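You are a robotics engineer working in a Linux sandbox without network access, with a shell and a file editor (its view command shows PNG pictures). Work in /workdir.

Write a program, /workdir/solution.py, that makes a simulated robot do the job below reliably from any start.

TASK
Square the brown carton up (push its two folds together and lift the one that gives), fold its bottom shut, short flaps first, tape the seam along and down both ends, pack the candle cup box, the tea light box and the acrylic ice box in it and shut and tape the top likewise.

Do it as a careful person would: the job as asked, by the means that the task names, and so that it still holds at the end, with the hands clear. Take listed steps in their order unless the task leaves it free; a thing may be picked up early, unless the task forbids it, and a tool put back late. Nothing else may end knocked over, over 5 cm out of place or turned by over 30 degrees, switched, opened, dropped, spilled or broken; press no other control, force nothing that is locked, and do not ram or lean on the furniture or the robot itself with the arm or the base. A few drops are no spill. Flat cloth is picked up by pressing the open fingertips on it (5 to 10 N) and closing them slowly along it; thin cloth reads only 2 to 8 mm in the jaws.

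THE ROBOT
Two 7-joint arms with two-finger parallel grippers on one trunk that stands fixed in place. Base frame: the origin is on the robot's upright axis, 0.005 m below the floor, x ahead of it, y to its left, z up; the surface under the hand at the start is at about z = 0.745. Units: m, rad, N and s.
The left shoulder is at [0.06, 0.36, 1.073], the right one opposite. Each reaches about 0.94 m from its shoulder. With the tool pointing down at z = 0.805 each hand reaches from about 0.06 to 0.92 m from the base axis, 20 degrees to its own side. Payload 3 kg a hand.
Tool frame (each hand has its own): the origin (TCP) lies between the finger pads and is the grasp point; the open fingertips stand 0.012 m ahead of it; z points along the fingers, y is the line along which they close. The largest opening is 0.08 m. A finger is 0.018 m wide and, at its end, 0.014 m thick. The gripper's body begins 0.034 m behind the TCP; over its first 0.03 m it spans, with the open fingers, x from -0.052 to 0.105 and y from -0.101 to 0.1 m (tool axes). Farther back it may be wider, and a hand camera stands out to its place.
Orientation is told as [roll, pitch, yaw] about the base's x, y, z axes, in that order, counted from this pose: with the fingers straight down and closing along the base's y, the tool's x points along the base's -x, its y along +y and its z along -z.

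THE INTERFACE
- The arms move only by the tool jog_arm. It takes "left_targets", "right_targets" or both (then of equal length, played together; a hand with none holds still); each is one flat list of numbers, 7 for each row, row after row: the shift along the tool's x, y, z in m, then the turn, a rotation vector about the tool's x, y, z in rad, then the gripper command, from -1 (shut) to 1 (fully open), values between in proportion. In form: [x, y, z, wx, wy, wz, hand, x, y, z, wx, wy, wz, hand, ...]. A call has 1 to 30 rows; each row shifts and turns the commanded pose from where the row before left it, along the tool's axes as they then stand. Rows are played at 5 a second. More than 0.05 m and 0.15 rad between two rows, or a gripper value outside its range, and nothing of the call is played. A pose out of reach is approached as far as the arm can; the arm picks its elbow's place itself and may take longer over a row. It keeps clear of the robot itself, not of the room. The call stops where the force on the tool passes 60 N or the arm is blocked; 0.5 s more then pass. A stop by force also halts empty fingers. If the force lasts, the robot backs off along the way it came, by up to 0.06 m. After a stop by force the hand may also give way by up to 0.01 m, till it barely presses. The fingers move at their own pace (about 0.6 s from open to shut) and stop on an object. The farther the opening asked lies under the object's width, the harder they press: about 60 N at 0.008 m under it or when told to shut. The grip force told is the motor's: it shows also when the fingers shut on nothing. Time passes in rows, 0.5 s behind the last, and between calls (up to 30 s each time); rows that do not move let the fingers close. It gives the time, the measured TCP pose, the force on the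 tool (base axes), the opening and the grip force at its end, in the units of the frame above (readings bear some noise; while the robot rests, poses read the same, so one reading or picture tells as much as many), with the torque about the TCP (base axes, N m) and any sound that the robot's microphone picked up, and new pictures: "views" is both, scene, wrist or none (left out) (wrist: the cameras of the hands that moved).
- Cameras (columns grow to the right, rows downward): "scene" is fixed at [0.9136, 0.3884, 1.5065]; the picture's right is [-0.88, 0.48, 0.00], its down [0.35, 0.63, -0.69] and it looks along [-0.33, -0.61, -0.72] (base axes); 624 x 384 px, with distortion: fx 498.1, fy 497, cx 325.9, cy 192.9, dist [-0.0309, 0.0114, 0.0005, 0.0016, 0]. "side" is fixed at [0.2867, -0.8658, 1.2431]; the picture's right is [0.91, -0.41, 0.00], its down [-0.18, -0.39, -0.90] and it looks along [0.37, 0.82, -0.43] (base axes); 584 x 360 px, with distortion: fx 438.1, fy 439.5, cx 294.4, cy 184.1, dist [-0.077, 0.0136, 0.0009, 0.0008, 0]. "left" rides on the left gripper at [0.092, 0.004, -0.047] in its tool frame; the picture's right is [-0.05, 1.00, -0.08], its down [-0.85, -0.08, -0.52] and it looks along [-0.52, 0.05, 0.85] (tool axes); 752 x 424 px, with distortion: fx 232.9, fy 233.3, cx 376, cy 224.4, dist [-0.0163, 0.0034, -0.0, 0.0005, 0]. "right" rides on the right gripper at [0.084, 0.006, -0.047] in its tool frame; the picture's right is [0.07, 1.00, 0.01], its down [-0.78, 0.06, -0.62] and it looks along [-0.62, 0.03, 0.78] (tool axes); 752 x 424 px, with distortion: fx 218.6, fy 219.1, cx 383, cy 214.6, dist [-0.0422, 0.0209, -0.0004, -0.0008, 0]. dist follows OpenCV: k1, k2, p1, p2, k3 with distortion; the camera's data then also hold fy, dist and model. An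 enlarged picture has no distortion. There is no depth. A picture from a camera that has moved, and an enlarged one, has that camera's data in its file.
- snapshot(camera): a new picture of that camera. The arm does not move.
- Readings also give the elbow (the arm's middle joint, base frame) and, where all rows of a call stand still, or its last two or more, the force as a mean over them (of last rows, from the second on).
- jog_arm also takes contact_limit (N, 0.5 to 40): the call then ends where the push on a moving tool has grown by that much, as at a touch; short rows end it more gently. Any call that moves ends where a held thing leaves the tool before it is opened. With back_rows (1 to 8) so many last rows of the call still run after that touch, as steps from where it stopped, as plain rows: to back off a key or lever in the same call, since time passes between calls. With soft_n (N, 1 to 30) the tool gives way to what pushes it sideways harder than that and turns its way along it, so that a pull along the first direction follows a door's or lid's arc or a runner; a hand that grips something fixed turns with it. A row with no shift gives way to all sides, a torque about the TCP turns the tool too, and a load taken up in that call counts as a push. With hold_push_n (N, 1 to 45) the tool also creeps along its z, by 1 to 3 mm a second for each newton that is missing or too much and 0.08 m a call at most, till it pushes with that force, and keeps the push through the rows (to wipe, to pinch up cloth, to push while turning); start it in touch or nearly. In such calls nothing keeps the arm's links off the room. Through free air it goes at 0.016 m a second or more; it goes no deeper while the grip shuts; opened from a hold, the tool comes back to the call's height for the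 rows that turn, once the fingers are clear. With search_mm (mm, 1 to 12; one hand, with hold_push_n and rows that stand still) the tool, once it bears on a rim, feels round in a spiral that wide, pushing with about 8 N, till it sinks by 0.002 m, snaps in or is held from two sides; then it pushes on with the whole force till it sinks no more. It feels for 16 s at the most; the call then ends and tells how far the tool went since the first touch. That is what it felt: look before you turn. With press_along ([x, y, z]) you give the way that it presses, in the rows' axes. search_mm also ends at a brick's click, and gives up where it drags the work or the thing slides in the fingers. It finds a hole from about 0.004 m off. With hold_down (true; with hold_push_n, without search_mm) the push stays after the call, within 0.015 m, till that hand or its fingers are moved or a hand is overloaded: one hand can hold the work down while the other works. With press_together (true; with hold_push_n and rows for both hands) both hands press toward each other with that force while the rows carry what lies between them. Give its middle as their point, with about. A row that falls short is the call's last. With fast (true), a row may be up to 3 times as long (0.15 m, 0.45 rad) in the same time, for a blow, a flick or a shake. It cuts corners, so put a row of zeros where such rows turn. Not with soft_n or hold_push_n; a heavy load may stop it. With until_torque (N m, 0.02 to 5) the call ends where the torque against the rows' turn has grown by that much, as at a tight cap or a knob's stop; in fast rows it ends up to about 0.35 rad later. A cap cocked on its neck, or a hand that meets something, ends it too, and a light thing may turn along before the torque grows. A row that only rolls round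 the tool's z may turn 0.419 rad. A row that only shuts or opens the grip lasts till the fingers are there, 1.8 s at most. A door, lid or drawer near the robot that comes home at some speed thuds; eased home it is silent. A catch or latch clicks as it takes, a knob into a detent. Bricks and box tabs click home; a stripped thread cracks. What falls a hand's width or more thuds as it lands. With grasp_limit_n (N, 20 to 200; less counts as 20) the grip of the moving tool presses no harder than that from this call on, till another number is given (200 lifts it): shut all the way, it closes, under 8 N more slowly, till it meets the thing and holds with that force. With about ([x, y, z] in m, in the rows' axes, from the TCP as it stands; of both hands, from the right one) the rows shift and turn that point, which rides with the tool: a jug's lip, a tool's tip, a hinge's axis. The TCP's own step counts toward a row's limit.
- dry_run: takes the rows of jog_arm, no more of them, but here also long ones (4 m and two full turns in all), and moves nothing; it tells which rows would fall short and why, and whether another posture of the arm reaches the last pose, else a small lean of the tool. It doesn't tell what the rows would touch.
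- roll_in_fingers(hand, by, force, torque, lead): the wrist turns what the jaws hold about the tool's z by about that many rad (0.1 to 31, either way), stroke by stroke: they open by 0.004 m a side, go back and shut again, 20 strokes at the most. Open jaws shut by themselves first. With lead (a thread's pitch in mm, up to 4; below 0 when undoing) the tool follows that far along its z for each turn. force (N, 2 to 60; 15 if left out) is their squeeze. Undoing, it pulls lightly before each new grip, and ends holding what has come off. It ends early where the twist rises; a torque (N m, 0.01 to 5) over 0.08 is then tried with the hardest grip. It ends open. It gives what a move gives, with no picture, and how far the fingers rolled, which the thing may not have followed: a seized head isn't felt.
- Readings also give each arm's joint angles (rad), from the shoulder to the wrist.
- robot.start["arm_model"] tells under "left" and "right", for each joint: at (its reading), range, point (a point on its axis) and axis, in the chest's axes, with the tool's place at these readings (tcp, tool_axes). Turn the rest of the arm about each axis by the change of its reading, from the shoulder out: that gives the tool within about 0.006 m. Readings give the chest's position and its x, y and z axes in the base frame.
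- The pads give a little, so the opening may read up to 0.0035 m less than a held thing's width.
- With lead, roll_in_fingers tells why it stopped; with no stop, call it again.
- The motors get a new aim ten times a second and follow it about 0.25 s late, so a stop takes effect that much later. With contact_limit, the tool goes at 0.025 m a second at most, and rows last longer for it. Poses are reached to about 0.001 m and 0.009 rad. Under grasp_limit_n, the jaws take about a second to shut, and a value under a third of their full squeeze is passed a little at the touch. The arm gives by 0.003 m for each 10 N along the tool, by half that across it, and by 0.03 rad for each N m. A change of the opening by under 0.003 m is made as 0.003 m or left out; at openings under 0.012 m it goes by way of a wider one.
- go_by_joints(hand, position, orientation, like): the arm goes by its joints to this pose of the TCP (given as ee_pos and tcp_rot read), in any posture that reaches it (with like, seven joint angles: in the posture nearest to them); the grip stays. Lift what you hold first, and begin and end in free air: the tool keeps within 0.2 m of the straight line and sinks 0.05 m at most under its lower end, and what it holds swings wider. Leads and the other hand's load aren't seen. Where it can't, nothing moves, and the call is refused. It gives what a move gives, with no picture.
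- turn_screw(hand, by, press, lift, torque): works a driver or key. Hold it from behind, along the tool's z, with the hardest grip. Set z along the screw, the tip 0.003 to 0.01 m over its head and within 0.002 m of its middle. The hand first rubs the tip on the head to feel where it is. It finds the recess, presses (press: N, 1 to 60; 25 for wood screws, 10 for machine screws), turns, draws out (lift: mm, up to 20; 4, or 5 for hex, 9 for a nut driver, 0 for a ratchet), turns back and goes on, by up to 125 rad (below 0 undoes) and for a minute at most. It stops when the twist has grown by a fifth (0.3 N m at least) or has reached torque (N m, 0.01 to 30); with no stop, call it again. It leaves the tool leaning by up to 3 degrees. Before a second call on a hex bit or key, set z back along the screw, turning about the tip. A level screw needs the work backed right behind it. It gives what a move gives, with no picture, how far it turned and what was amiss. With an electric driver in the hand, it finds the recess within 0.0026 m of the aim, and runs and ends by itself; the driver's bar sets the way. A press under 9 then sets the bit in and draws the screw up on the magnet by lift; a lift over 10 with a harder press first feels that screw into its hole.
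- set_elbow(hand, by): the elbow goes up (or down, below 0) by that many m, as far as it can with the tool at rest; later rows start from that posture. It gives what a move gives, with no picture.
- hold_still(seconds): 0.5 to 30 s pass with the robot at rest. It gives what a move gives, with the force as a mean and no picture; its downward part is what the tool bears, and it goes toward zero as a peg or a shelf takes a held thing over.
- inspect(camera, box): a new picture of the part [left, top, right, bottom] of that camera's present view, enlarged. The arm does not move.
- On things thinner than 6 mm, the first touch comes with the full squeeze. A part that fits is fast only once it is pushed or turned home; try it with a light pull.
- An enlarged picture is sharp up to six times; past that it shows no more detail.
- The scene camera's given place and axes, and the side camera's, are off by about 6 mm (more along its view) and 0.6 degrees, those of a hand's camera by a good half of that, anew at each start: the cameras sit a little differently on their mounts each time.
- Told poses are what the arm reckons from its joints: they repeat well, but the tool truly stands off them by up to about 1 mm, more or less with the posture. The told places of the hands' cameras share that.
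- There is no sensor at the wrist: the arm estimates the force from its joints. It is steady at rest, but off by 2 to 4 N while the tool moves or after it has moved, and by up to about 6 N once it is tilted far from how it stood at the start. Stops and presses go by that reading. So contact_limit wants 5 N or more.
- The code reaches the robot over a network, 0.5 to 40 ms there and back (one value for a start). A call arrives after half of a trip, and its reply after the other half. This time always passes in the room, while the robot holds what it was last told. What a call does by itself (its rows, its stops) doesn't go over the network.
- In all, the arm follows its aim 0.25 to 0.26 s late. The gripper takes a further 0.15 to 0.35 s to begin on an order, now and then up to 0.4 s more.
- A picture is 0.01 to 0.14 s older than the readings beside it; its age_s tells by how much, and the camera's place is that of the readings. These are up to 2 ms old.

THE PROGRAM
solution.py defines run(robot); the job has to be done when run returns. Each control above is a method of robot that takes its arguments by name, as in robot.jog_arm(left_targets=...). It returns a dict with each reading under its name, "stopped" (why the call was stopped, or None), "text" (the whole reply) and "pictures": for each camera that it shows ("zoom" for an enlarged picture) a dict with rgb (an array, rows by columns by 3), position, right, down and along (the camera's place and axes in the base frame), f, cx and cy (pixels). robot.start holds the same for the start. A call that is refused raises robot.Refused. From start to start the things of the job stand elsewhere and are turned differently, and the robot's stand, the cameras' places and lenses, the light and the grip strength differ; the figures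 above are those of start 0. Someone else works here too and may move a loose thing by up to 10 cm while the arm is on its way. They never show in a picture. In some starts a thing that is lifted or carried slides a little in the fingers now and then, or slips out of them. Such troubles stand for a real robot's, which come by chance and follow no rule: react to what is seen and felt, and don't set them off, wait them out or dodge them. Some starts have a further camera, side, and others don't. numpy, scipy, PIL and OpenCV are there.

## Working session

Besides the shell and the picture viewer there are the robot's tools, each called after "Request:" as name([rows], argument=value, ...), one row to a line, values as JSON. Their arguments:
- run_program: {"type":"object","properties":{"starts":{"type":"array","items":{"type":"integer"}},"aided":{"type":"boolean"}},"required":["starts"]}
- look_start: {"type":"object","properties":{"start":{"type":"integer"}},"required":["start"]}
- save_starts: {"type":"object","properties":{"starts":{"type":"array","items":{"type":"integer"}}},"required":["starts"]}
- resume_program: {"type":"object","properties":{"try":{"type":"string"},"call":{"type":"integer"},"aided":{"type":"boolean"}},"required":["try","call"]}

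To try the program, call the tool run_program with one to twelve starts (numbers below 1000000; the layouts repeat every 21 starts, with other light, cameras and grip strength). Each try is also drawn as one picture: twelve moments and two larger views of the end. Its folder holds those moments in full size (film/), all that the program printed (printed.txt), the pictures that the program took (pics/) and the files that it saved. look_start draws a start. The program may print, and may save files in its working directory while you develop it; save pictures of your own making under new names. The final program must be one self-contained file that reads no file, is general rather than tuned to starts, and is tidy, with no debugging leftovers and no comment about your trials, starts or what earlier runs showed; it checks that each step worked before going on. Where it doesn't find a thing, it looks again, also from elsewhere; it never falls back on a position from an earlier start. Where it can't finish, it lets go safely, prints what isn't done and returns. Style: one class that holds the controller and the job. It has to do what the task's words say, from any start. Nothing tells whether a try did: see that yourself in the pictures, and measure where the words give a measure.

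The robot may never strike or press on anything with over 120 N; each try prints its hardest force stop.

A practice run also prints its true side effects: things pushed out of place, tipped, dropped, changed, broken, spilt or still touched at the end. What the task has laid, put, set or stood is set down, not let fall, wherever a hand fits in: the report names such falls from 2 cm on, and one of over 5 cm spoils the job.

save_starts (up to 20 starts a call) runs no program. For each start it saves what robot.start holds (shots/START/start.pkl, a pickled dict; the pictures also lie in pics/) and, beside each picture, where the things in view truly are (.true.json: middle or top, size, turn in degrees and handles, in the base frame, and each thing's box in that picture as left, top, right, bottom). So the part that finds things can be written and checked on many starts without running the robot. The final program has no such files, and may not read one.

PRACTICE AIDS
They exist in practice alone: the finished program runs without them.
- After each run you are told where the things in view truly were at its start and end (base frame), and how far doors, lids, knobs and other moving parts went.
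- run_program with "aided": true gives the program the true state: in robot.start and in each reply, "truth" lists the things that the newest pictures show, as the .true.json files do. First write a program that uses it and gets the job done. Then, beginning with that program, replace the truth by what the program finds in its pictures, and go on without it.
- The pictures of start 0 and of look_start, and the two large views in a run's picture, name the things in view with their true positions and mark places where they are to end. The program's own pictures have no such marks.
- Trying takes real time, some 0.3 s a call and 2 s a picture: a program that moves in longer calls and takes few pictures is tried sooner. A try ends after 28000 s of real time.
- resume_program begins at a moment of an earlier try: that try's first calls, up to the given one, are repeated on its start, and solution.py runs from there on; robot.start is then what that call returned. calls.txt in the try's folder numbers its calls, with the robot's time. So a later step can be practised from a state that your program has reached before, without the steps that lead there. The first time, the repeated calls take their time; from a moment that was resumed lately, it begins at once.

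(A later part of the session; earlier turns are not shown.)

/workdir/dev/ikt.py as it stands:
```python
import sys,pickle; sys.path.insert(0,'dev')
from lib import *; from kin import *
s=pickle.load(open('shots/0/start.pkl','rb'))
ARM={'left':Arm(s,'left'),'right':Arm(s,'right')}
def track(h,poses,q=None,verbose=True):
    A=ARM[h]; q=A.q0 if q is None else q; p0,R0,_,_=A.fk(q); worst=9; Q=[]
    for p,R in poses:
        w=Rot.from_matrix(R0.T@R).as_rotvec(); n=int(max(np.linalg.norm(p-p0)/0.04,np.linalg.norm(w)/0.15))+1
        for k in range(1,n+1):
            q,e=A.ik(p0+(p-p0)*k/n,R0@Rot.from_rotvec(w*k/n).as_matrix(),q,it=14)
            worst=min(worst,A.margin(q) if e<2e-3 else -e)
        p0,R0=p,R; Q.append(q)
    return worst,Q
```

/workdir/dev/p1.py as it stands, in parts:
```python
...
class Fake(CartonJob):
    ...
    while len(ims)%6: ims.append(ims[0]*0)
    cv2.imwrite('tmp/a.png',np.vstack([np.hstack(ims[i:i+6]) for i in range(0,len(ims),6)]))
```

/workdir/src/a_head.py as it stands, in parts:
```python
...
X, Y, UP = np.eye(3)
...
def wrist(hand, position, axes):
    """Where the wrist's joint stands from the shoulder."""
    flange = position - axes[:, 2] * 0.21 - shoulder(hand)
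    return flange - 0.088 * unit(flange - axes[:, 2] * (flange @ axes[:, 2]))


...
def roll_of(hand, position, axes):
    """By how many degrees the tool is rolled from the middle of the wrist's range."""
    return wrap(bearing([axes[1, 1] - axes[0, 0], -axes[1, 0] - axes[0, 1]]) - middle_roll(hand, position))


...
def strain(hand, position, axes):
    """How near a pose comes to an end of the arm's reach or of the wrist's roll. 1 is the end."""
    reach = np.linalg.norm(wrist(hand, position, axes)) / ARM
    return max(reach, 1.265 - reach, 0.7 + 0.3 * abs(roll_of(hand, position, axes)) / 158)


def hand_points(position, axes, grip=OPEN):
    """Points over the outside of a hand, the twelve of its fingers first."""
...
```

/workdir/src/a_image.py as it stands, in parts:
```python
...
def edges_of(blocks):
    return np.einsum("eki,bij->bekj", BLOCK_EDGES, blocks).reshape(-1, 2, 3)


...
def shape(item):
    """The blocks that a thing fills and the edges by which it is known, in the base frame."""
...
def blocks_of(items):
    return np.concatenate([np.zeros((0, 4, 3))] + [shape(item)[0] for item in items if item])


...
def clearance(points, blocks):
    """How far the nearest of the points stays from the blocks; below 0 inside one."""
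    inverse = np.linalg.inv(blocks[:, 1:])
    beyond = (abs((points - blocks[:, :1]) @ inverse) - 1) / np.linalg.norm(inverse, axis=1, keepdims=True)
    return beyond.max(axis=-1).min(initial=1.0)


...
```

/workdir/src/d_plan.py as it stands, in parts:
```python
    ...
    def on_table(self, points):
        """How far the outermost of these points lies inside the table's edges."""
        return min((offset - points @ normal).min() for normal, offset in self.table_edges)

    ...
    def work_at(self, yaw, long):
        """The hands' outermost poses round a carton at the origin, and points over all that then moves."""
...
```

View /workdir/start0/pics/000_scene.png

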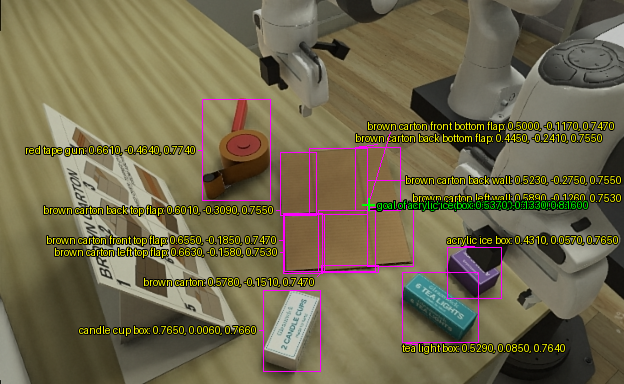

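```bash
cd /workdir && cat > dev/p2.py <<'E'
import sys; sys.path.insert(0,'dev')
from p1 import *
j=Fake(0); place=np.array([0.573,-0.133,0])
for yaw,long in ((0,True),(-90,False)):
    poses,pts=j.work_at(yaw,long)
    print('clear leaflet',clearance(pts+place,blocks_of([j.leaflet])),'gun',clearance(pts+place,blocks_of([j.gun])),'table',j.on_table(place))
    for h,p,a in poses:
        print(h,p+place,'z',a[:,2],'strain %.2f reach %.2f roll %.0f'%(strain(h,p+place,a),np.linalg.norm(wrist(h,p+place,a)),roll_of(h,p+place,a)), 'leaf %.3f'%clearance(hand_points(p+place,a),blocks_of([j.leaflet])))
E
python3 dev/p2.py; cat dev/t1.py; cat dev/kin.py
```

```text
clear leaflet 0.05436271222344612 gun 0.006475488824670484 table 0.21253286448921294
left [0.57 0.04 0.96] z [-0.   -0.88 -0.47] strain 0.72 reach 0.45 roll -13 leaf 0.237
right [ 0.57 -0.3   0.96] z [ 0.    0.88 -0.47] strain 0.77 reach 0.44 roll 39 leaf 0.247
left [ 0.57 -0.21  0.96] z [ 0.    0.21 -0.98] strain 1.01 reach 0.72 roll 93 leaf 0.310
left [ 0.54 -0.2   0.96] z [ 0.09  0.19 -0.98] strain 0.95 reach 0.68 roll 68 leaf 0.326
left [ 0.51 -0.18  0.96] z [ 0.17  0.12 -0.98] strain 0.87 reach 0.62 roll 41 leaf 0.334
left [ 0.5  -0.15  0.96] z [ 0.21  0.03 -0.98] strain 0.79 reach 0.56 roll 13 leaf 0.349
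right [ 0.78 -0.13  1.14] z [0. 1. 0.] strain 1.01 reach 0.63 roll -163 leaf 0.137
right [ 0.78 -0.13  1.04] z [0. 1. 0.] strain 1.01 reach 0.63 roll -163 leaf 0.091
right [ 0.38 -0.13  1.08] z [0. 1. 0.] strain 0.94 reach 0.24 roll -125 leaf 0.490
right [ 0.3  -0.13  1.03] z [0. 1. 0.] strain 1.04 reach 0.16 roll -113 leaf 0.553
right [ 0.31 -0.13  0.98] z [0. 1. 0.] strain 1.01 reach 0.18 roll -112 leaf 0.516
left [ 0.57 -0.02  0.86] z [-0.   -0.97 -0.22] strain 0.72 reach 0.49 roll -9 leaf 0.186
right [ 0.57 -0.25  0.86] z [ 0.    0.97 -0.22] strain 0.76 reach 0.46 roll 33 leaf 0.193
left [ 0.57 -0.05  0.92] z [-0.07 -1.   -0.04] strain 0.79 reach 0.50 roll 50 leaf 0.197
right [ 0.57 -0.22  0.92] z [-0.07  1.   -0.04] strain 0.75 reach 0.47 roll -27 leaf 0.206
left [ 0.57 -0.05  0.92] z [ 0.07 -1.   -0.04] strain 0.92 reach 0.48 roll 117 leaf 0.263
right [ 0.57 -0.22  0.92] z [ 0.07  1.   -0.04] strain 0.88 reach 0.44 roll -94 leaf 0.275
left [ 0.57 -0.02  0.81] z [-0.   -0.97 -0.22] strain 1.03 reach 0.50 roll 171 leaf 0.155
right [ 0.57 -0.25  0.81] z [ 0.    0.97 -0.22] strain 0.98 reach 0.48 roll -147 leaf 0.162
left [0.57 0.04 0.89] z [-0.   -0.88 -0.47] strain 0.72 reach 0.45 roll -13 leaf 0.205
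right [ 0.57 -0.3   0.89] z [ 0.    0.88 -0.47] strain 0.77 reach 0.45 roll 39 leaf 0.216
left [ 0.57 -0.21  0.9 ] z [ 0.    0.21 -0.98] strain 1.00 reach 0.72 roll 93 leaf 0.279
left [ 0.54 -0.2   0.9 ] z [ 0.09  0.19 -0.98] strain 0.94 reach 0.67 roll 68 leaf 0.294
left [ 0.51 -0.18  0.9 ] z [ 0.17  0.12 -0.98] strain 0.86 reach 0.61 roll 41 leaf 0.302
left [ 0.5  -0.15  0.9 ] z [ 0.21  0.03 -0.98] strain 0.78 reach 0.56 roll 13 leaf 0.317
right [ 0.78 -0.13  1.07] z [0. 1. 0.] strain 1.01 reach 0.63 roll -163 leaf 0.105
right [ 0.78 -0.13  0.98] z [0. 1. 0.] strain 1.01 reach 0.64 roll -163 leaf 0.060
right [ 0.38 -0.13  1.01] z [0. 1. 0.] strain 0.94 reach 0.24 roll -125 leaf 0.459
right [ 0.3  -0.13  0.97] z [0. 1. 0.] strain 1.02 reach 0.18 roll -113 leaf 0.522
right [ 0.31 -0.13  0.91] z [0. 1. 0.] strain 0.97 reach 0.21 roll -112 leaf 0.484
left [ 0.57 -0.02  0.91] z [-0.   -0.96  0.29] strain 0.85 reach 0.50 roll 81 leaf 0.209
right [ 0.57 -0.25  0.91] z [0.   0.96 0.29] strain 0.81 reach 0.48 roll -57 leaf 0.218
left [ 0.57 -0.02  0.88] z [-0.   -0.82 -0.57] strain 0.86 reach 0.48 roll 82 leaf 0.223
right [ 0.57 -0.24  0.88] z [ 0.    0.82 -0.57] strain 0.81 reach 0.43 roll -58 leaf 0.232
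clear leaflet 0.1322383563988606 gun 0.01476657683360918 table 0.21253286448921294
left [0.57 0.07 0.95] z [-0.   -0.88 -0.47] strain 0.73 reach 0.44 roll -15 leaf 0.234
right [ 0.57 -0.33  0.95] z [ 0.    0.88 -0.47] strain 0.78 reach 0.45 roll 42 leaf 0.246
left [ 0.57 -0.24  0.96] z [ 0.    0.21 -0.98] strain 1.04 reach 0.74 roll 94 leaf 0.309
left [ 0.53 -0.23  0.96] z [ 0.09  0.19 -0.98] strain 0.96 reach 0.69 roll 70 leaf 0.335
left [ 0.49 -0.19  0.96] z [ 0.17  0.12 -0.98] strain 0.87 reach 0.62 roll 43 leaf 0.351
left [ 0.47 -0.15  0.96] z [ 0.21  0.03 -0.98] strain 0.77 reach 0.55 roll 15 leaf 0.370
left [0.57 0.07 0.89] z [-0.   -0.88 -0.47] strain 0.73 reach 0.45 roll -15 leaf 0.203
right [ 0.57 -0.33  0.89] z [ 0.    0.88 -0.47] strain 0.78 reach 0.46 roll 42 leaf 0.214
left [ 0.57 -0.24  0.89] z [ 0.    0.21 -0.98] strain 1.03 reach 0.74 roll 94 leaf 0.277
left [ 0.53 -0.23  0.89] z [ 0.09  0.19 -0.98] strain 0.95 reach 0.68 roll 70 leaf 0.303
left [ 0.49 -0.19  0.89] z [ 0.17  0.12 -0.98] strain 0.86 reach 0.61 roll 43 leaf 0.320
left [ 0.47 -0.15  0.89] z [ 0.21  0.03 -0.98] strain 0.76 reach 0.55 roll 15 leaf 0.339
left [0.57 0.01 0.91] z [-0.   -0.96  0.29] strain 0.85 reach 0.49 roll 79 leaf 0.206
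right [ 0.57 -0.28  0.91] z [0.   0.96 0.29] strain 0.80 reach 0.49 roll -54 leaf 0.217
left [0.57 0.   0.87] z [-0.   -0.82 -0.57] strain 0.85 reach 0.47 roll 80 leaf 0.220
right [ 0.57 -0.27  0.87] z [ 0.    0.82 -0.57] strain 0.80 reach 0.44 roll -55 leaf 0.231

def run(robot):
    j=Aided(Counter(robot,534)); j.table=0.7433; j.find_carton(); j.find_gun(); self=j
    ahead = self.seam()
    self.hold_down(-0.07, lean(-ahead, 20), 0.074, 0.007); j.find_carton(); ahead=j.seam(); left = np.cross(UP, ahead)
    self.take_gun()
    self.home("right")
    aside = np.array([0.6, -0.3, self.table + 0.36]), self.rolling(0, 0, -70)[1]
    self.follow({"right": [aside, self.rolling(0.14, 0.12, 10), self.rolling(0.14, 0.007, 10)]}); j.settle(['right']); j.aim['right']=j.pose('right')
    self.roller = 0.14, 0.007, 10
    self.roll((0.118, 0.007, 10))
    far=0.1085+self.feel(np.array([0.1085,0.007,10]),(1,0),5); x=far-5*j.give((1,0),10); print('far',far,x)
    self.roll((x,0.03,10)); self.roll((x,0.048,10)); self.roll((x,0.066,10),(far-0.018,0.069,10))
    top=0.0638+self.feel(np.array([far-0.02,0.0638,10]),(0,1),6); print('top',top)
    Z=lambda a: top-6*j.give((0,1),a)
    self.roll((0.04,Z(10),10)); self.roll((-0.005,Z(10),10))
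    self.shift(["left"], UP * 0.06, speed=0.1)
    self.move({"left": (self.aim["left"][0] + left * 0.2 + UP * 0.03, lean(left, 15), jaws(0.028))})
    for xx,a in((-0.025,-5),(-0.045,-18),(-0.065,-32),(-0.085,-45)): self.roll((xx,Z(a),a))
    self.hold_down(0.06, lean(left, 15), 0.028, 0.005)
    j.zoom('side',j.carton.middle+UP*0.05-ahead*0.08,0.1); j.save('near'); print(far,top)
    self.roll((-0.097, 0.061, -52), (-0.117, 0.064, -62), (-0.117, 0.041, -65), speed=0.025)
    near=-0.1085-self.feel(np.array([-0.1085,0.041,-65]),(-1,0),5); x=near+5*j.give((-1,0),-65); print('near',near,x)
    for z in(0.03,0.022,0.014,0.005): self.roll((x, z, -65))
    j.zoom('side',j.carton.middle+UP*0.03-ahead*0.1,0.07)
    for slope in (-56,-50,-46, -42, -36, -30, -24):
        self.roll((x, 0.005, slope))
        if "snap" in self.reading["text"]:
            break
    j.zoom('side',j.carton.middle+UP*0.03-ahead*0.1,0.07)
    self.roll((-0.13, 0.01, self.roller[2]))
    self.shift(["left"], UP * 0.08, speed=0.1)
    self.home("left")
    self.roll((-0.13, 0.15, -10), speed=0.15)
    j.note('taped'); j.zoom('side',j.carton.middle,0.12)
import numpy as np
from scipy.spatial.transform import Rotation as Rot
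class Arm:
    def __init__(s,start,h):
        m=start['arm_model'][h]
        s.q0=np.array(m['at']); s.ax=np.array(m['axis']); s.ax/=np.linalg.norm(s.ax,axis=1)[:,None]
        C=np.array(start['chest axes']).T; o=np.array(start['chest position'])
        s.ax=s.ax@C.T; s.pt=np.array(m['point'])@C.T+o; s.tcp=C@np.array(m['tcp'])+o
        s.R=Rot.from_matrix(C@np.array(m['tool_axes']).T).as_matrix(); s.lo,s.hi=np.array(m['range']).T
    def fk(s,q):
        R=np.eye(3); t=np.zeros(3); A=[];P=[]
        S=Rot.from_rotvec(s.ax*(np.asarray(q)-s.q0)[:,None]).as_matrix()
        for i in range(7):
            A.append(R@s.ax[i]); P.append(R@s.pt[i]+t)
            t=t+R@(s.pt[i]-S[i]@s.pt[i]); R=R@S[i]
        return R@s.tcp+t,R@s.R,np.array(A),np.array(P)
    def ik(s,p,R,q,it=60,null=0.1):
        q=np.array(q,float); mid=(s.lo+s.hi)/2; half=(s.hi-s.lo)/2
        for k in range(it):
            pp,RR,A,P=s.fk(q)
            e=np.r_[p-pp,0.3*Rot.from_matrix(R@RR.T).as_rotvec()]
            J=np.vstack([np.cross(A,pp-P).T,0.3*A.T])
            Ji=J.T@np.linalg.inv(J@J.T+1e-4*np.eye(6))
            u=(q-mid)/half
            g=-null*u**5*(k<it-8)
            dq=Ji@e+(np.eye(7)-Ji@J)@g
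            dq*=min(1,0.3/(np.abs(dq).max()+1e-9))
            q=np.clip(q+dq,s.lo,s.hi)
            if np.abs(dq).max()<2e-4: break
        pp,RR,_,_=s.fk(q)
        return q,np.linalg.norm(p-pp)+0.3*Rot.from_matrix(R@RR.T).magnitude()
    def margin(s,q): return np.minimum(q-s.lo,s.hi-q).min()
    def best(s,p,R,n=12,seed=0):
        rng=np.random.default_rng(seed); out=[]
        for i in range(n):
            q,e=s.ik(p,R,s.q0+(rng.normal(size=7)*0.8 if i else 0))
            if e<1e-3: out.append((s.margin(q),q))
        return sorted(out,key=lambda a:-a[0])
```

```bash
cd /workdir && ls old data tmp | head -120; cat old/*tape* | head -150
```

```text
data:
s0.pkl
s1.pkl
s10.pkl
s11.pkl
s12.pkl
s13.pkl
s14.pkl
s15.pkl
s16.pkl
s17.pkl
s18.pkl
s19.pkl
s2.pkl
s20.pkl
s3.pkl
s4.pkl
s5.pkl
s6.pkl
s7.pkl
s8.pkl
s9.pkl
scenes.pkl

old:
e_flaps.py
f_tape.py
g_pack.py

tmp:
a.png
b.png
coarse0.pkl
coarse1.pkl
coarse10.pkl
coarse11.pkl
coarse12.pkl
coarse13.pkl
coarse14.pkl
coarse15.pkl
coarse16.pkl
coarse17.pkl
coarse18.pkl
coarse19.pkl
coarse2.pkl
coarse20.pkl
coarse3.pkl
coarse4.pkl
coarse5.pkl
coarse6.pkl
coarse7.pkl
coarse8.pkl
coarse9.pkl
fit0.pkl
fit1.pkl
fit10.pkl
fit11.pkl
fit12.pkl
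fit13.pkl
fit14.pkl
fit15.pkl
fit16.pkl
fit17.pkl
fit18.pkl
fit19.pkl
fit2.pkl
fit20.pkl
fit3.pkl
fit4.pkl
fit5.pkl
fit6.pkl
fit7.pkl
fit8.pkl
fit9.pkl
g.py
m.py
o1.txt
o2.txt
t.py

    # ------------------------------------------------------------------ tape

    def seam(self):
        """The direction of the seam, away from the robot."""
        ahead = heading(self.carton.yaw)
        return ahead * np.sign(ahead[0])

    def hold_down(self, along, axes, opening, depth):
        """Presses the left fingertips on the shut flaps."""
        spot = touching(self.carton.middle + self.seam() * along + UP * TO_SHUT_FACE, UP, axes)
        self.travel({"left": (spot + UP * 0.07, axes, jaws(opening))})
        self.move({"left": (spot + UP * 0.005,)}, speed=0.05)
        self.move({"left": (spot - UP * depth,)}, speed=0.02)
        self.settle(["left"])
        self.note("holding")

    def rolling(self, along, up, slope):
        """The pose that puts the gun's roller at a place of the carton's section along the seam."""
        ahead = self.seam()
        axes = frame(np.cross(UP, ahead), slant(ahead, slope))
        return self.carton.middle + ahead * along + UP * up - axes @ ROLLER, axes

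    def roll(self, *places, speed=0.04):
        way = []
        for place in places:
            count = int(abs(place[2] - self.roller[2]) / 5) + 1
            way += [self.rolling(*step) for step in np.linspace(self.roller, place, count + 1)[1:]]
            self.roller = np.array(place)
        self.follow({"right": way + way[-1:] * 2}, speed=speed, spin=0.45)
        print(np.round(places[-1], 4), self.roller_place(), self.force("right"), self.force("left"))

    def roller_place(self):
        position, axes = self.pose("right")
        offset = position + axes @ ROLLER - self.carton.middle
        return np.array([offset @ self.seam(), offset[2]])

    def give(self, normal, slope):
        """How far the roller yields to 1 N from a surface whose normal is given in the section."""
        lever = np.cross(self.rolling(0, 0, slope)[1] @ ROLLER, self.seam() * normal[0] + UP * normal[1])
        return 0.00015 + 0.03 * lever @ lever

    def feel(self, place, normal, force):
        """Presses the roller on a surface expected at `place`. Returns by how much that stands out farther."""
        direction = self.seam() * normal[0] + UP * normal[1]
        step = np.r_[normal, 0] * self.give(normal, place[2]) * force
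        free = self.force("right") @ direction
        for attempt in range(1, 7):
            self.roll(place - step * attempt, speed=0.02)
            if self.force("right") @ direction - free > 0.6 * force:
                return (self.roller_place() - place[:2]) @ normal
        raise Trouble("the roller does not meet the carton")

    def gun_grip(self):
        along = heading(self.gun.yaw)
        return self.gun.middle - along * 0.037 - np.cross(UP, along) * 0.0205 + UP * 0.001, frame(-UP, -along)

    def take_gun(self):
        position, axes = self.gun_grip()
        self.travel({"right": (position + UP * 0.06, axes, jaws(0.06))})
        self.move({"right": (position,)}, speed=0.06)
        self.settle(["right"], SHUT, grasp_limit_n=200)
        self.settle(["right"])
        self.note("gun %s" % self.gap("right"))
        self.shift(["right"], UP * 0.1, speed=0.1)

    def put_gun_back(self):
        position, axes = self.gun_grip()
        self.travel({"right": (position + UP * 0.03, axes)})
        self.move({"right": (position - UP * 0.002,)}, contact_limit=6)
        self.settle(["right"], jaws(0.055))
        self.withdraw(["right"], 0.08)
        self.home("right")

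    def tape(self):
        ahead = self.seam()
        left = np.cross(UP, ahead)
        self.take_gun()
        self.home("right")
        self.hold_down(-0.07, lean(-ahead, 20), 0.056, 0.007)
        aside = np.array([0.6, -0.3, self.table + 0.36]), self.rolling(0, 0, -70)[1]
        self.follow({"right": [aside, self.rolling(0.14, 0.12, 10), self.rolling(0.14, 0.007, 10)]})
        self.roller = 0.14, 0.007, 10
        self.roll((0.115, 0.007, 10))
        self.roll((0.104, 0.007, 10), speed=0.02)
        self.roll((0.104, 0.048, 10), (0.104, 0.066, 10), (0.091, 0.069, 10), (0.089, 0.0635, 10), (-0.005, 0.0635, 10))
        self.shift(["left"], UP * 0.06, speed=0.1)
        self.move({"left": (self.aim["left"][0] + left * 0.2 + UP * 0.03, lean(left, 15), jaws(0.028))})
        self.roll((-0.088, 0.062, -45))
        self.hold_down(0.06, lean(left, 15), 0.028, 0.005)
        self.roll((-0.097, 0.061, -52), (-0.117, 0.064, -62), (-0.117, 0.041, -65), (-0.106, 0.041, -65), speed=0.025)
        self.roll((-0.106, 0.005, -65))
        for slope in (-50, -42, -36, -30, -24):
            self.roll((-0.107, 0.005, slope))
            if "snap" in self.reading["text"]:
                break
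        self.roll((-0.13, 0.01, self.roller[2]))
        self.shift(["left"], UP * 0.08, speed=0.1)
        self.home("left")
        self.roll((-0.13, 0.15, -10), speed=0.15)
        self.move({"right": aside})
        self.home("right")
        self.put_gun_back()
```

```bash
cd /workdir && cat dev/scan.py dev/scan2.py dev/scan3.py; cat dev/e19.py; ls runs | tail -15
```

```text
import sys; sys.path.insert(0,'dev')
from ikt import *
def rv(w):
    t=np.linalg.norm(w,axis=-1)[...,None,None]+1e-12; K=np.zeros(w.shape[:-1]+(3,3))
    K[...,0,1],K[...,0,2],K[...,1,2]=-w[...,2],w[...,1],-w[...,0]; K=(K-np.swapaxes(K,-1,-2))/t
    return np.eye(3)+np.sin(t)*K+(1-np.cos(t))*K@K
def fk(A,q):
    S=rv(A.ax*(q-A.q0)[...,None]); R=np.broadcast_to(np.eye(3),q.shape[:-1]+(3,3)); t=np.zeros(q.shape[:-1]+(3,)); X=[];P=[]
    for i in range(7):
        X.append(R@A.ax[i]); P.append(R@A.pt[i]+t); t=t+np.einsum('nij,nj->ni',R,A.pt[i]-S[:,i]@A.pt[i]); R=R@S[:,i]
    return R@A.tcp+t,R@A.R,np.stack(X,1),np.stack(P,1)
def btrack(h,seq):
    """seq: list of (p[n,3],R[n,3,3]); returns worst margin per n"""
    A=ARM[h]; n=len(seq[0][0]); q=np.tile(A.q0,(n,1)); mid=(A.lo+A.hi)/2; half=(A.hi-A.lo)/2; worst=np.full(n,9.)
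    p0,R0,_,_=fk(A,q)
    for j,(p1,R1) in enumerate(seq):
        w=Rot.from_matrix(np.swapaxes(R0,1,2)@R1).as_rotvec(); m=int(max(np.linalg.norm(p1-p0,axis=1).max()/0.06,np.linalg.norm(w,axis=1).max()/0.25))+1
        for k in range(1,m+1):
            p=p0+(p1-p0)*k/m; R=R0@rv(w*k/m)
            for it in range(14 if k==m else 4):
                pp,RR,X,P=fk(A,q); e=np.c_[p-pp,0.3*Rot.from_matrix(R@np.swapaxes(RR,1,2)).as_rotvec()]
                J=np.swapaxes(np.concatenate([np.cross(X,pp[:,None]-P),0.3*X],2),1,2); Jt=np.swapaxes(J,1,2)
                Ji=Jt@np.linalg.inv(J@Jt+1e-4*np.eye(6)); u=(q-mid)/half; u[:,3]*=0.7; g=-0.15*u**5*(it<8)
                dq=np.einsum('nij,nj->ni',Ji,e)+np.einsum('nij,nj->ni',np.eye(7)-Ji@J,g)
                dq*=np.minimum(1,0.3/(np.abs(dq).max(1,keepdims=True)+1e-9)); q=np.clip(q+dq,A.lo,A.hi)
        err=np.linalg.norm(e,axis=1); mg=np.minimum(q-A.lo,A.hi-q); mg[:,3]=np.minimum(q[:,3]-0.55,A.hi[3]-q[:,3])
        if j: worst=np.minimum(worst,np.where(err<2e-3,mg.min(1),-1))
        p0,R0=p1,R1
    return worst
T0=0.74
def ops(mid0,S):
    N=np.cross(UP,S); O={}
    hi=mid0+UP*0.119; lo=mid0+UP*0.0538
    def pin(m,o,half,hz,a,cam,up=0):
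        d=UP*np.cos(r_(a))+o*np.sin(r_(a)); return (m+o*half+UP*(hz+up)+d*0.052,frame(-d,x=cam))
    via=lambda p,R:(p+UP*0.1,R)
    def add(k,h,P): O[k,h]=[via(*P[0])]+P
    for h,sg in(('left',1),('right',-1)):
        add('splayL',h,[pin(lo,sg*N,.0675,.05,a,-S,u) for a,u in((35,0),(70,.02),(105,.08),(55,0))])
        add('splayS',h,[pin(lo,-sg*S,.095,.046,a,-N,u) for a,u in((20,0),(70,.02),(105,.08),(55,0),(-35,0))])
        add('shear',h,[pin(hi,-sg*S,.095,.046,20,-Rz(r_(a))@N) for a in(0,-25,25)])
        add('pushS',h,[push_pose(m,-sg*S,.095,.046,*a)[:2] for m in(hi,lo) for a in((-35,.05,35),(60,.024,57),(105,.019,57))])
        add('pushL',h,[push_pose(m,sg*N,.0675,.05,*a)[:2] for m in(hi,lo) for a in((-65,.05,50),(20,.055,35),(95,.035,42))])
        add('flip',h,[touch_pose(mid0+UP*z+sg*N*0.07,sg*N,Rax(N,r_(al))@lean(sg*N,r_(77+26*al/180)),1)[:2] for z,al in((.11,0),(.17,0),(.17,60),(.17,120),(.17,180),(.063,180))])
    add('hold','right',[(m+UP*0.03-N*0.032,frame(-UP,x=-N)) for m in(hi,lo)])
    for k,m in(('tapeB',hi),('tapeT',lo)):
        at=lambda x,z,a:(m+S*x+UP*z-gun_R(N,-UP,r_(a))@ROLLER,gun_R(N,-UP,r_(a)))
        O[k,'right']=[(np.array([0.6,-0.3,1.1]),at(0,0,-70)[1])]+[at(*a) for a in((.13,.1,10),(.104,.007,10),(.104,.066,10),(-.005,.0635,10),(-.088,.062,-45),(-.117,.064,-62),(-.106,.005,-65),(-.107,.005,-32))]
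    return O
if __name__=='__main__':
    G=[(x,y,a) for y in(0,-0.1,-0.2) for x in(0.5,0.55,0.6,0.65,0.7) for a in(15,0,-15,-30,-45,-60,-75,-90,-105)]
    A=[ops(np.array([x,y,T0]),Rz(r_(a))[:,0]) for x,y,a in G]; res={}
    for k in A[0]:
        w=btrack(k[1],[(np.array([o[k][j][0] for o in A]),np.array([o[k][j][1] for o in A])) for j in range(len(A[0][k]))])
        res[k[0]]=np.minimum(res.get(k[0],9),w)
    print(' '*12+' '.join('%-9s'%k for k in res))
    for i in range(0,len(G),9):
        print('%5.2f %5.2f '%G[i][:2],' '.join(''.join('#' if v>0.15 else '+' if v>0.02 else '.' for v in w[i:i+9]) for w in res.values()))
import sys; sys.path.insert(0,'dev')
from scan import *
Y=(60,45,30,15,0,-15,-30,-45,-60,-75,-90,-105,-120)
G=[(x,y,a) for y in(0,-0.1,-0.2) for x in(0.45,0.5,0.55,0.6,0.65,0.7) for a in Y]
def tape(m,S,pitch,flip):
    N=np.cross(UP,S); Q=Rax([0,1,0],r_(-pitch))@Rz(np.pi*flip)
    at=lambda x,z,a:(m+S*x+UP*z-gun_R(N,-UP,r_(a))@ROLLER,gun_R(N,-UP,r_(a))@Q)
    v=at(0,0,-70)[1]; yaw=np.arctan2(-v[1,0],-v[0,0])
    P=[at(*a) for a in((.13,.1,-30),(.13,.1,10),(.104,.007,10),(.104,.066,10),(-.005,.0635,10),(-.088,.062,-45),(-.117,.064,-62),(-.106,.005,-65),(-.107,.005,-32))]
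    return [(np.array([0.55,-0.3,1.1]),Rz(yaw)@DOWN)]+P
res={}
for pitch,flip in((0,0),(15,0),(30,0),(45,0),(0,1),(30,1),(45,1)):
    w=9
    for h in(0.119,0.054):
        A=[tape(np.array([x,y,T0+h]),Rz(r_(a))[:,0],pitch,flip) for x,y,a in G]
        w=np.minimum(w,btrack('right',[(np.array([o[j][0] for o in A]),np.array([o[j][1] for o in A])) for j in range(len(A[0]))]))
    res[pitch,flip]=w
print(Y); print(' '*12+' '.join('%-13s'%str(k) for k in res)); n=len(Y)
for i in range(0,len(G),n):
    print('%5.2f %5.2f '%G[i][:2],' '.join(''.join('#' if v>0.15 else '+' if v>0.02 else '.' for v in w[i:i+n]) for w in res.values()))
print(tape(np.zeros(3),np.array([1.,0,0]),30,0)[2][1])
import sys; sys.path.insert(0,'dev')
from scan import *
def tape(m,S,pitch,flip):
    N=np.cross(UP,S); Q=Rax([0,1,0],r_(-pitch))@Rz(np.pi*flip)
    at=lambda x,z,a:(m+S*x+UP*z-gun_R(N,-UP,r_(a))@ROLLER,gun_R(N,-UP,r_(a))@Q)
    return [at(*a) for a in((.104,.007,10),(.104,.066,10),(-.005,.0635,10),(-.088,.062,-45),(-.106,.005,-65))]
A=ARM['right']; print(A.lo,A.hi)
for pitch,flip in((0,0),(30,0),(30,1)):
  for yaw in(0,-45,-90):
    print(pitch,flip,yaw)
    for p,R in tape(np.array([0.5,-0.1,T0+0.054]),Rz(r_(yaw))[:,0],pitch,flip)[::2]:
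        b=A.best(p,R,n=10); b=[x for x in b if abs(x[1][0])<2]
        print('  ',np.round(p,2),[ (round(m,2),np.round(q,1).tolist()) for m,q in b[:1]])
def run(robot):
    b=Bot(robot)
    mid,C,th0,fl=true_pose(b,'scene side')
    S=unit([C[0,0],C[1,0],0]); S*=np.sign(S[0]); N=np.cross(UP,S); z0=mid[2]-0.119
    def both(h,al,sq):
        c=np.r_[mid[:2],z0+h]
        return {k:touch_pose(c+o*(0.071-sq),o,Rax(N,r_(al))@lean(o,r_(77+26*al/180)),1.0) for k,o in(('left',N),('right',-N))}
    def st(t):
        b.move(left=(None,),n=3); print(t,b.F('left'),b.F('right'),end=''); return true_pose(b,'scene side')
    P=both(0.11,0,-0.03)
    b.move(left=(P['left'][0]+UP*0.17+N*0.05,Rz(r_(-60))@DOWN),right=(P['right'][0]+UP*0.17-N*0.05,Rz(r_(60))@DOWN))
    b.move(**{h:(v[0]+UP*0.12,v[1],v[2]) for h,v in P.items()}); b.move(**P); b.show()
    sq=0.005
    b.move(**both(0.11,0,sq),step=0.008); st('sq')
    b.move(**both(0.17,0,sq),step=0.015); m=st('lift')[0]
    if m[2]<mid[2]+0.01: return
    for a0 in(0,60,120):
        Ps=[both(0.17,a,sq) for a in np.linspace(a0,a0+60,11)[1:]]
        b.play({h:[p[h] for p in Ps] for h in('left','right')}); m=st(a0+60)[0]; b.show()
        if b.short: return
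    b.move(**both(0.08,180,sq),step=0.015); st('low')
    b.move(**both(0.062,180,sq),step=0.005,contact_limit=8); st('down')
    b.move(**both(0.062,180,-0.03),step=0.012); b.move(**both(0.28,180,-0.06)); st('free')
051_start7
051_start8
051_start9
052_start11
052_start12
052_start13
052_start14
052_start15
052_start16
052_start17
052_start18
052_start19
052_start20
053_start8
053_start9
```

```bash
cd /workdir && cat > dev/p3.py <<'E'
import sys; sys.path.insert(0,'dev')
from p1 import *
def two(k):
    j=Fake(k); im=np.full((300,330,3),255,np.uint8); px=lambda P:(int((0.42-P[1])/0.0033),int((1.15-P[0])/0.0033))
    for n,o in j.table_edges: cv2.line(im,px(n*o+np.cross(UP,n)*2),px(n*o-np.cross(UP,n)*2),(255,0,0))
    fixed=blocks_of([j.leaflet]); P={y:np.concatenate([j.work_at(y,True)[1],j.work_at(y-90,False)[1]]) for y in (0,15)}
    for x in np.arange(0.44,0.71,0.02):
        for y in np.arange(-0.26,0.2,0.02):
            p=np.array([x,y,0])
            if j.on_table(p)<0.12: continue
            a,b=(clearance(P[w]+p,fixed)>0.008 for w in (0,15))
            if a or b: cv2.circle(im,px(p),2,(0,200,0) if a and b else (0,0,255) if a else (255,0,255),-1)
    for i in j.boxes+[j.carton,j.gun,j.leaflet]:
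        for a,b in edges_of(shape(i)[0]): cv2.line(im,px(a),px(b),(120,120,120))
    cv2.rectangle(im,px((0.5,0)),px((0.6,-0.15)),(0,0,0))
    cv2.putText(im,str(k),(4,16),0,0.6,(0,0,255),2); return im
from multiprocessing import Pool
ims=Pool(2).map(two,range(21),1)
while len(ims)%6: ims.append(ims[0]*0)
cv2.imwrite('tmp/a.png',np.vstack([np.hstack(ims[i:i+6]) for i in range(0,len(ims),6)]))
E
time python3 dev/p3.py
```

```text
real	0m3.092s
user	0m5.365s
sys	0m0.065s
```

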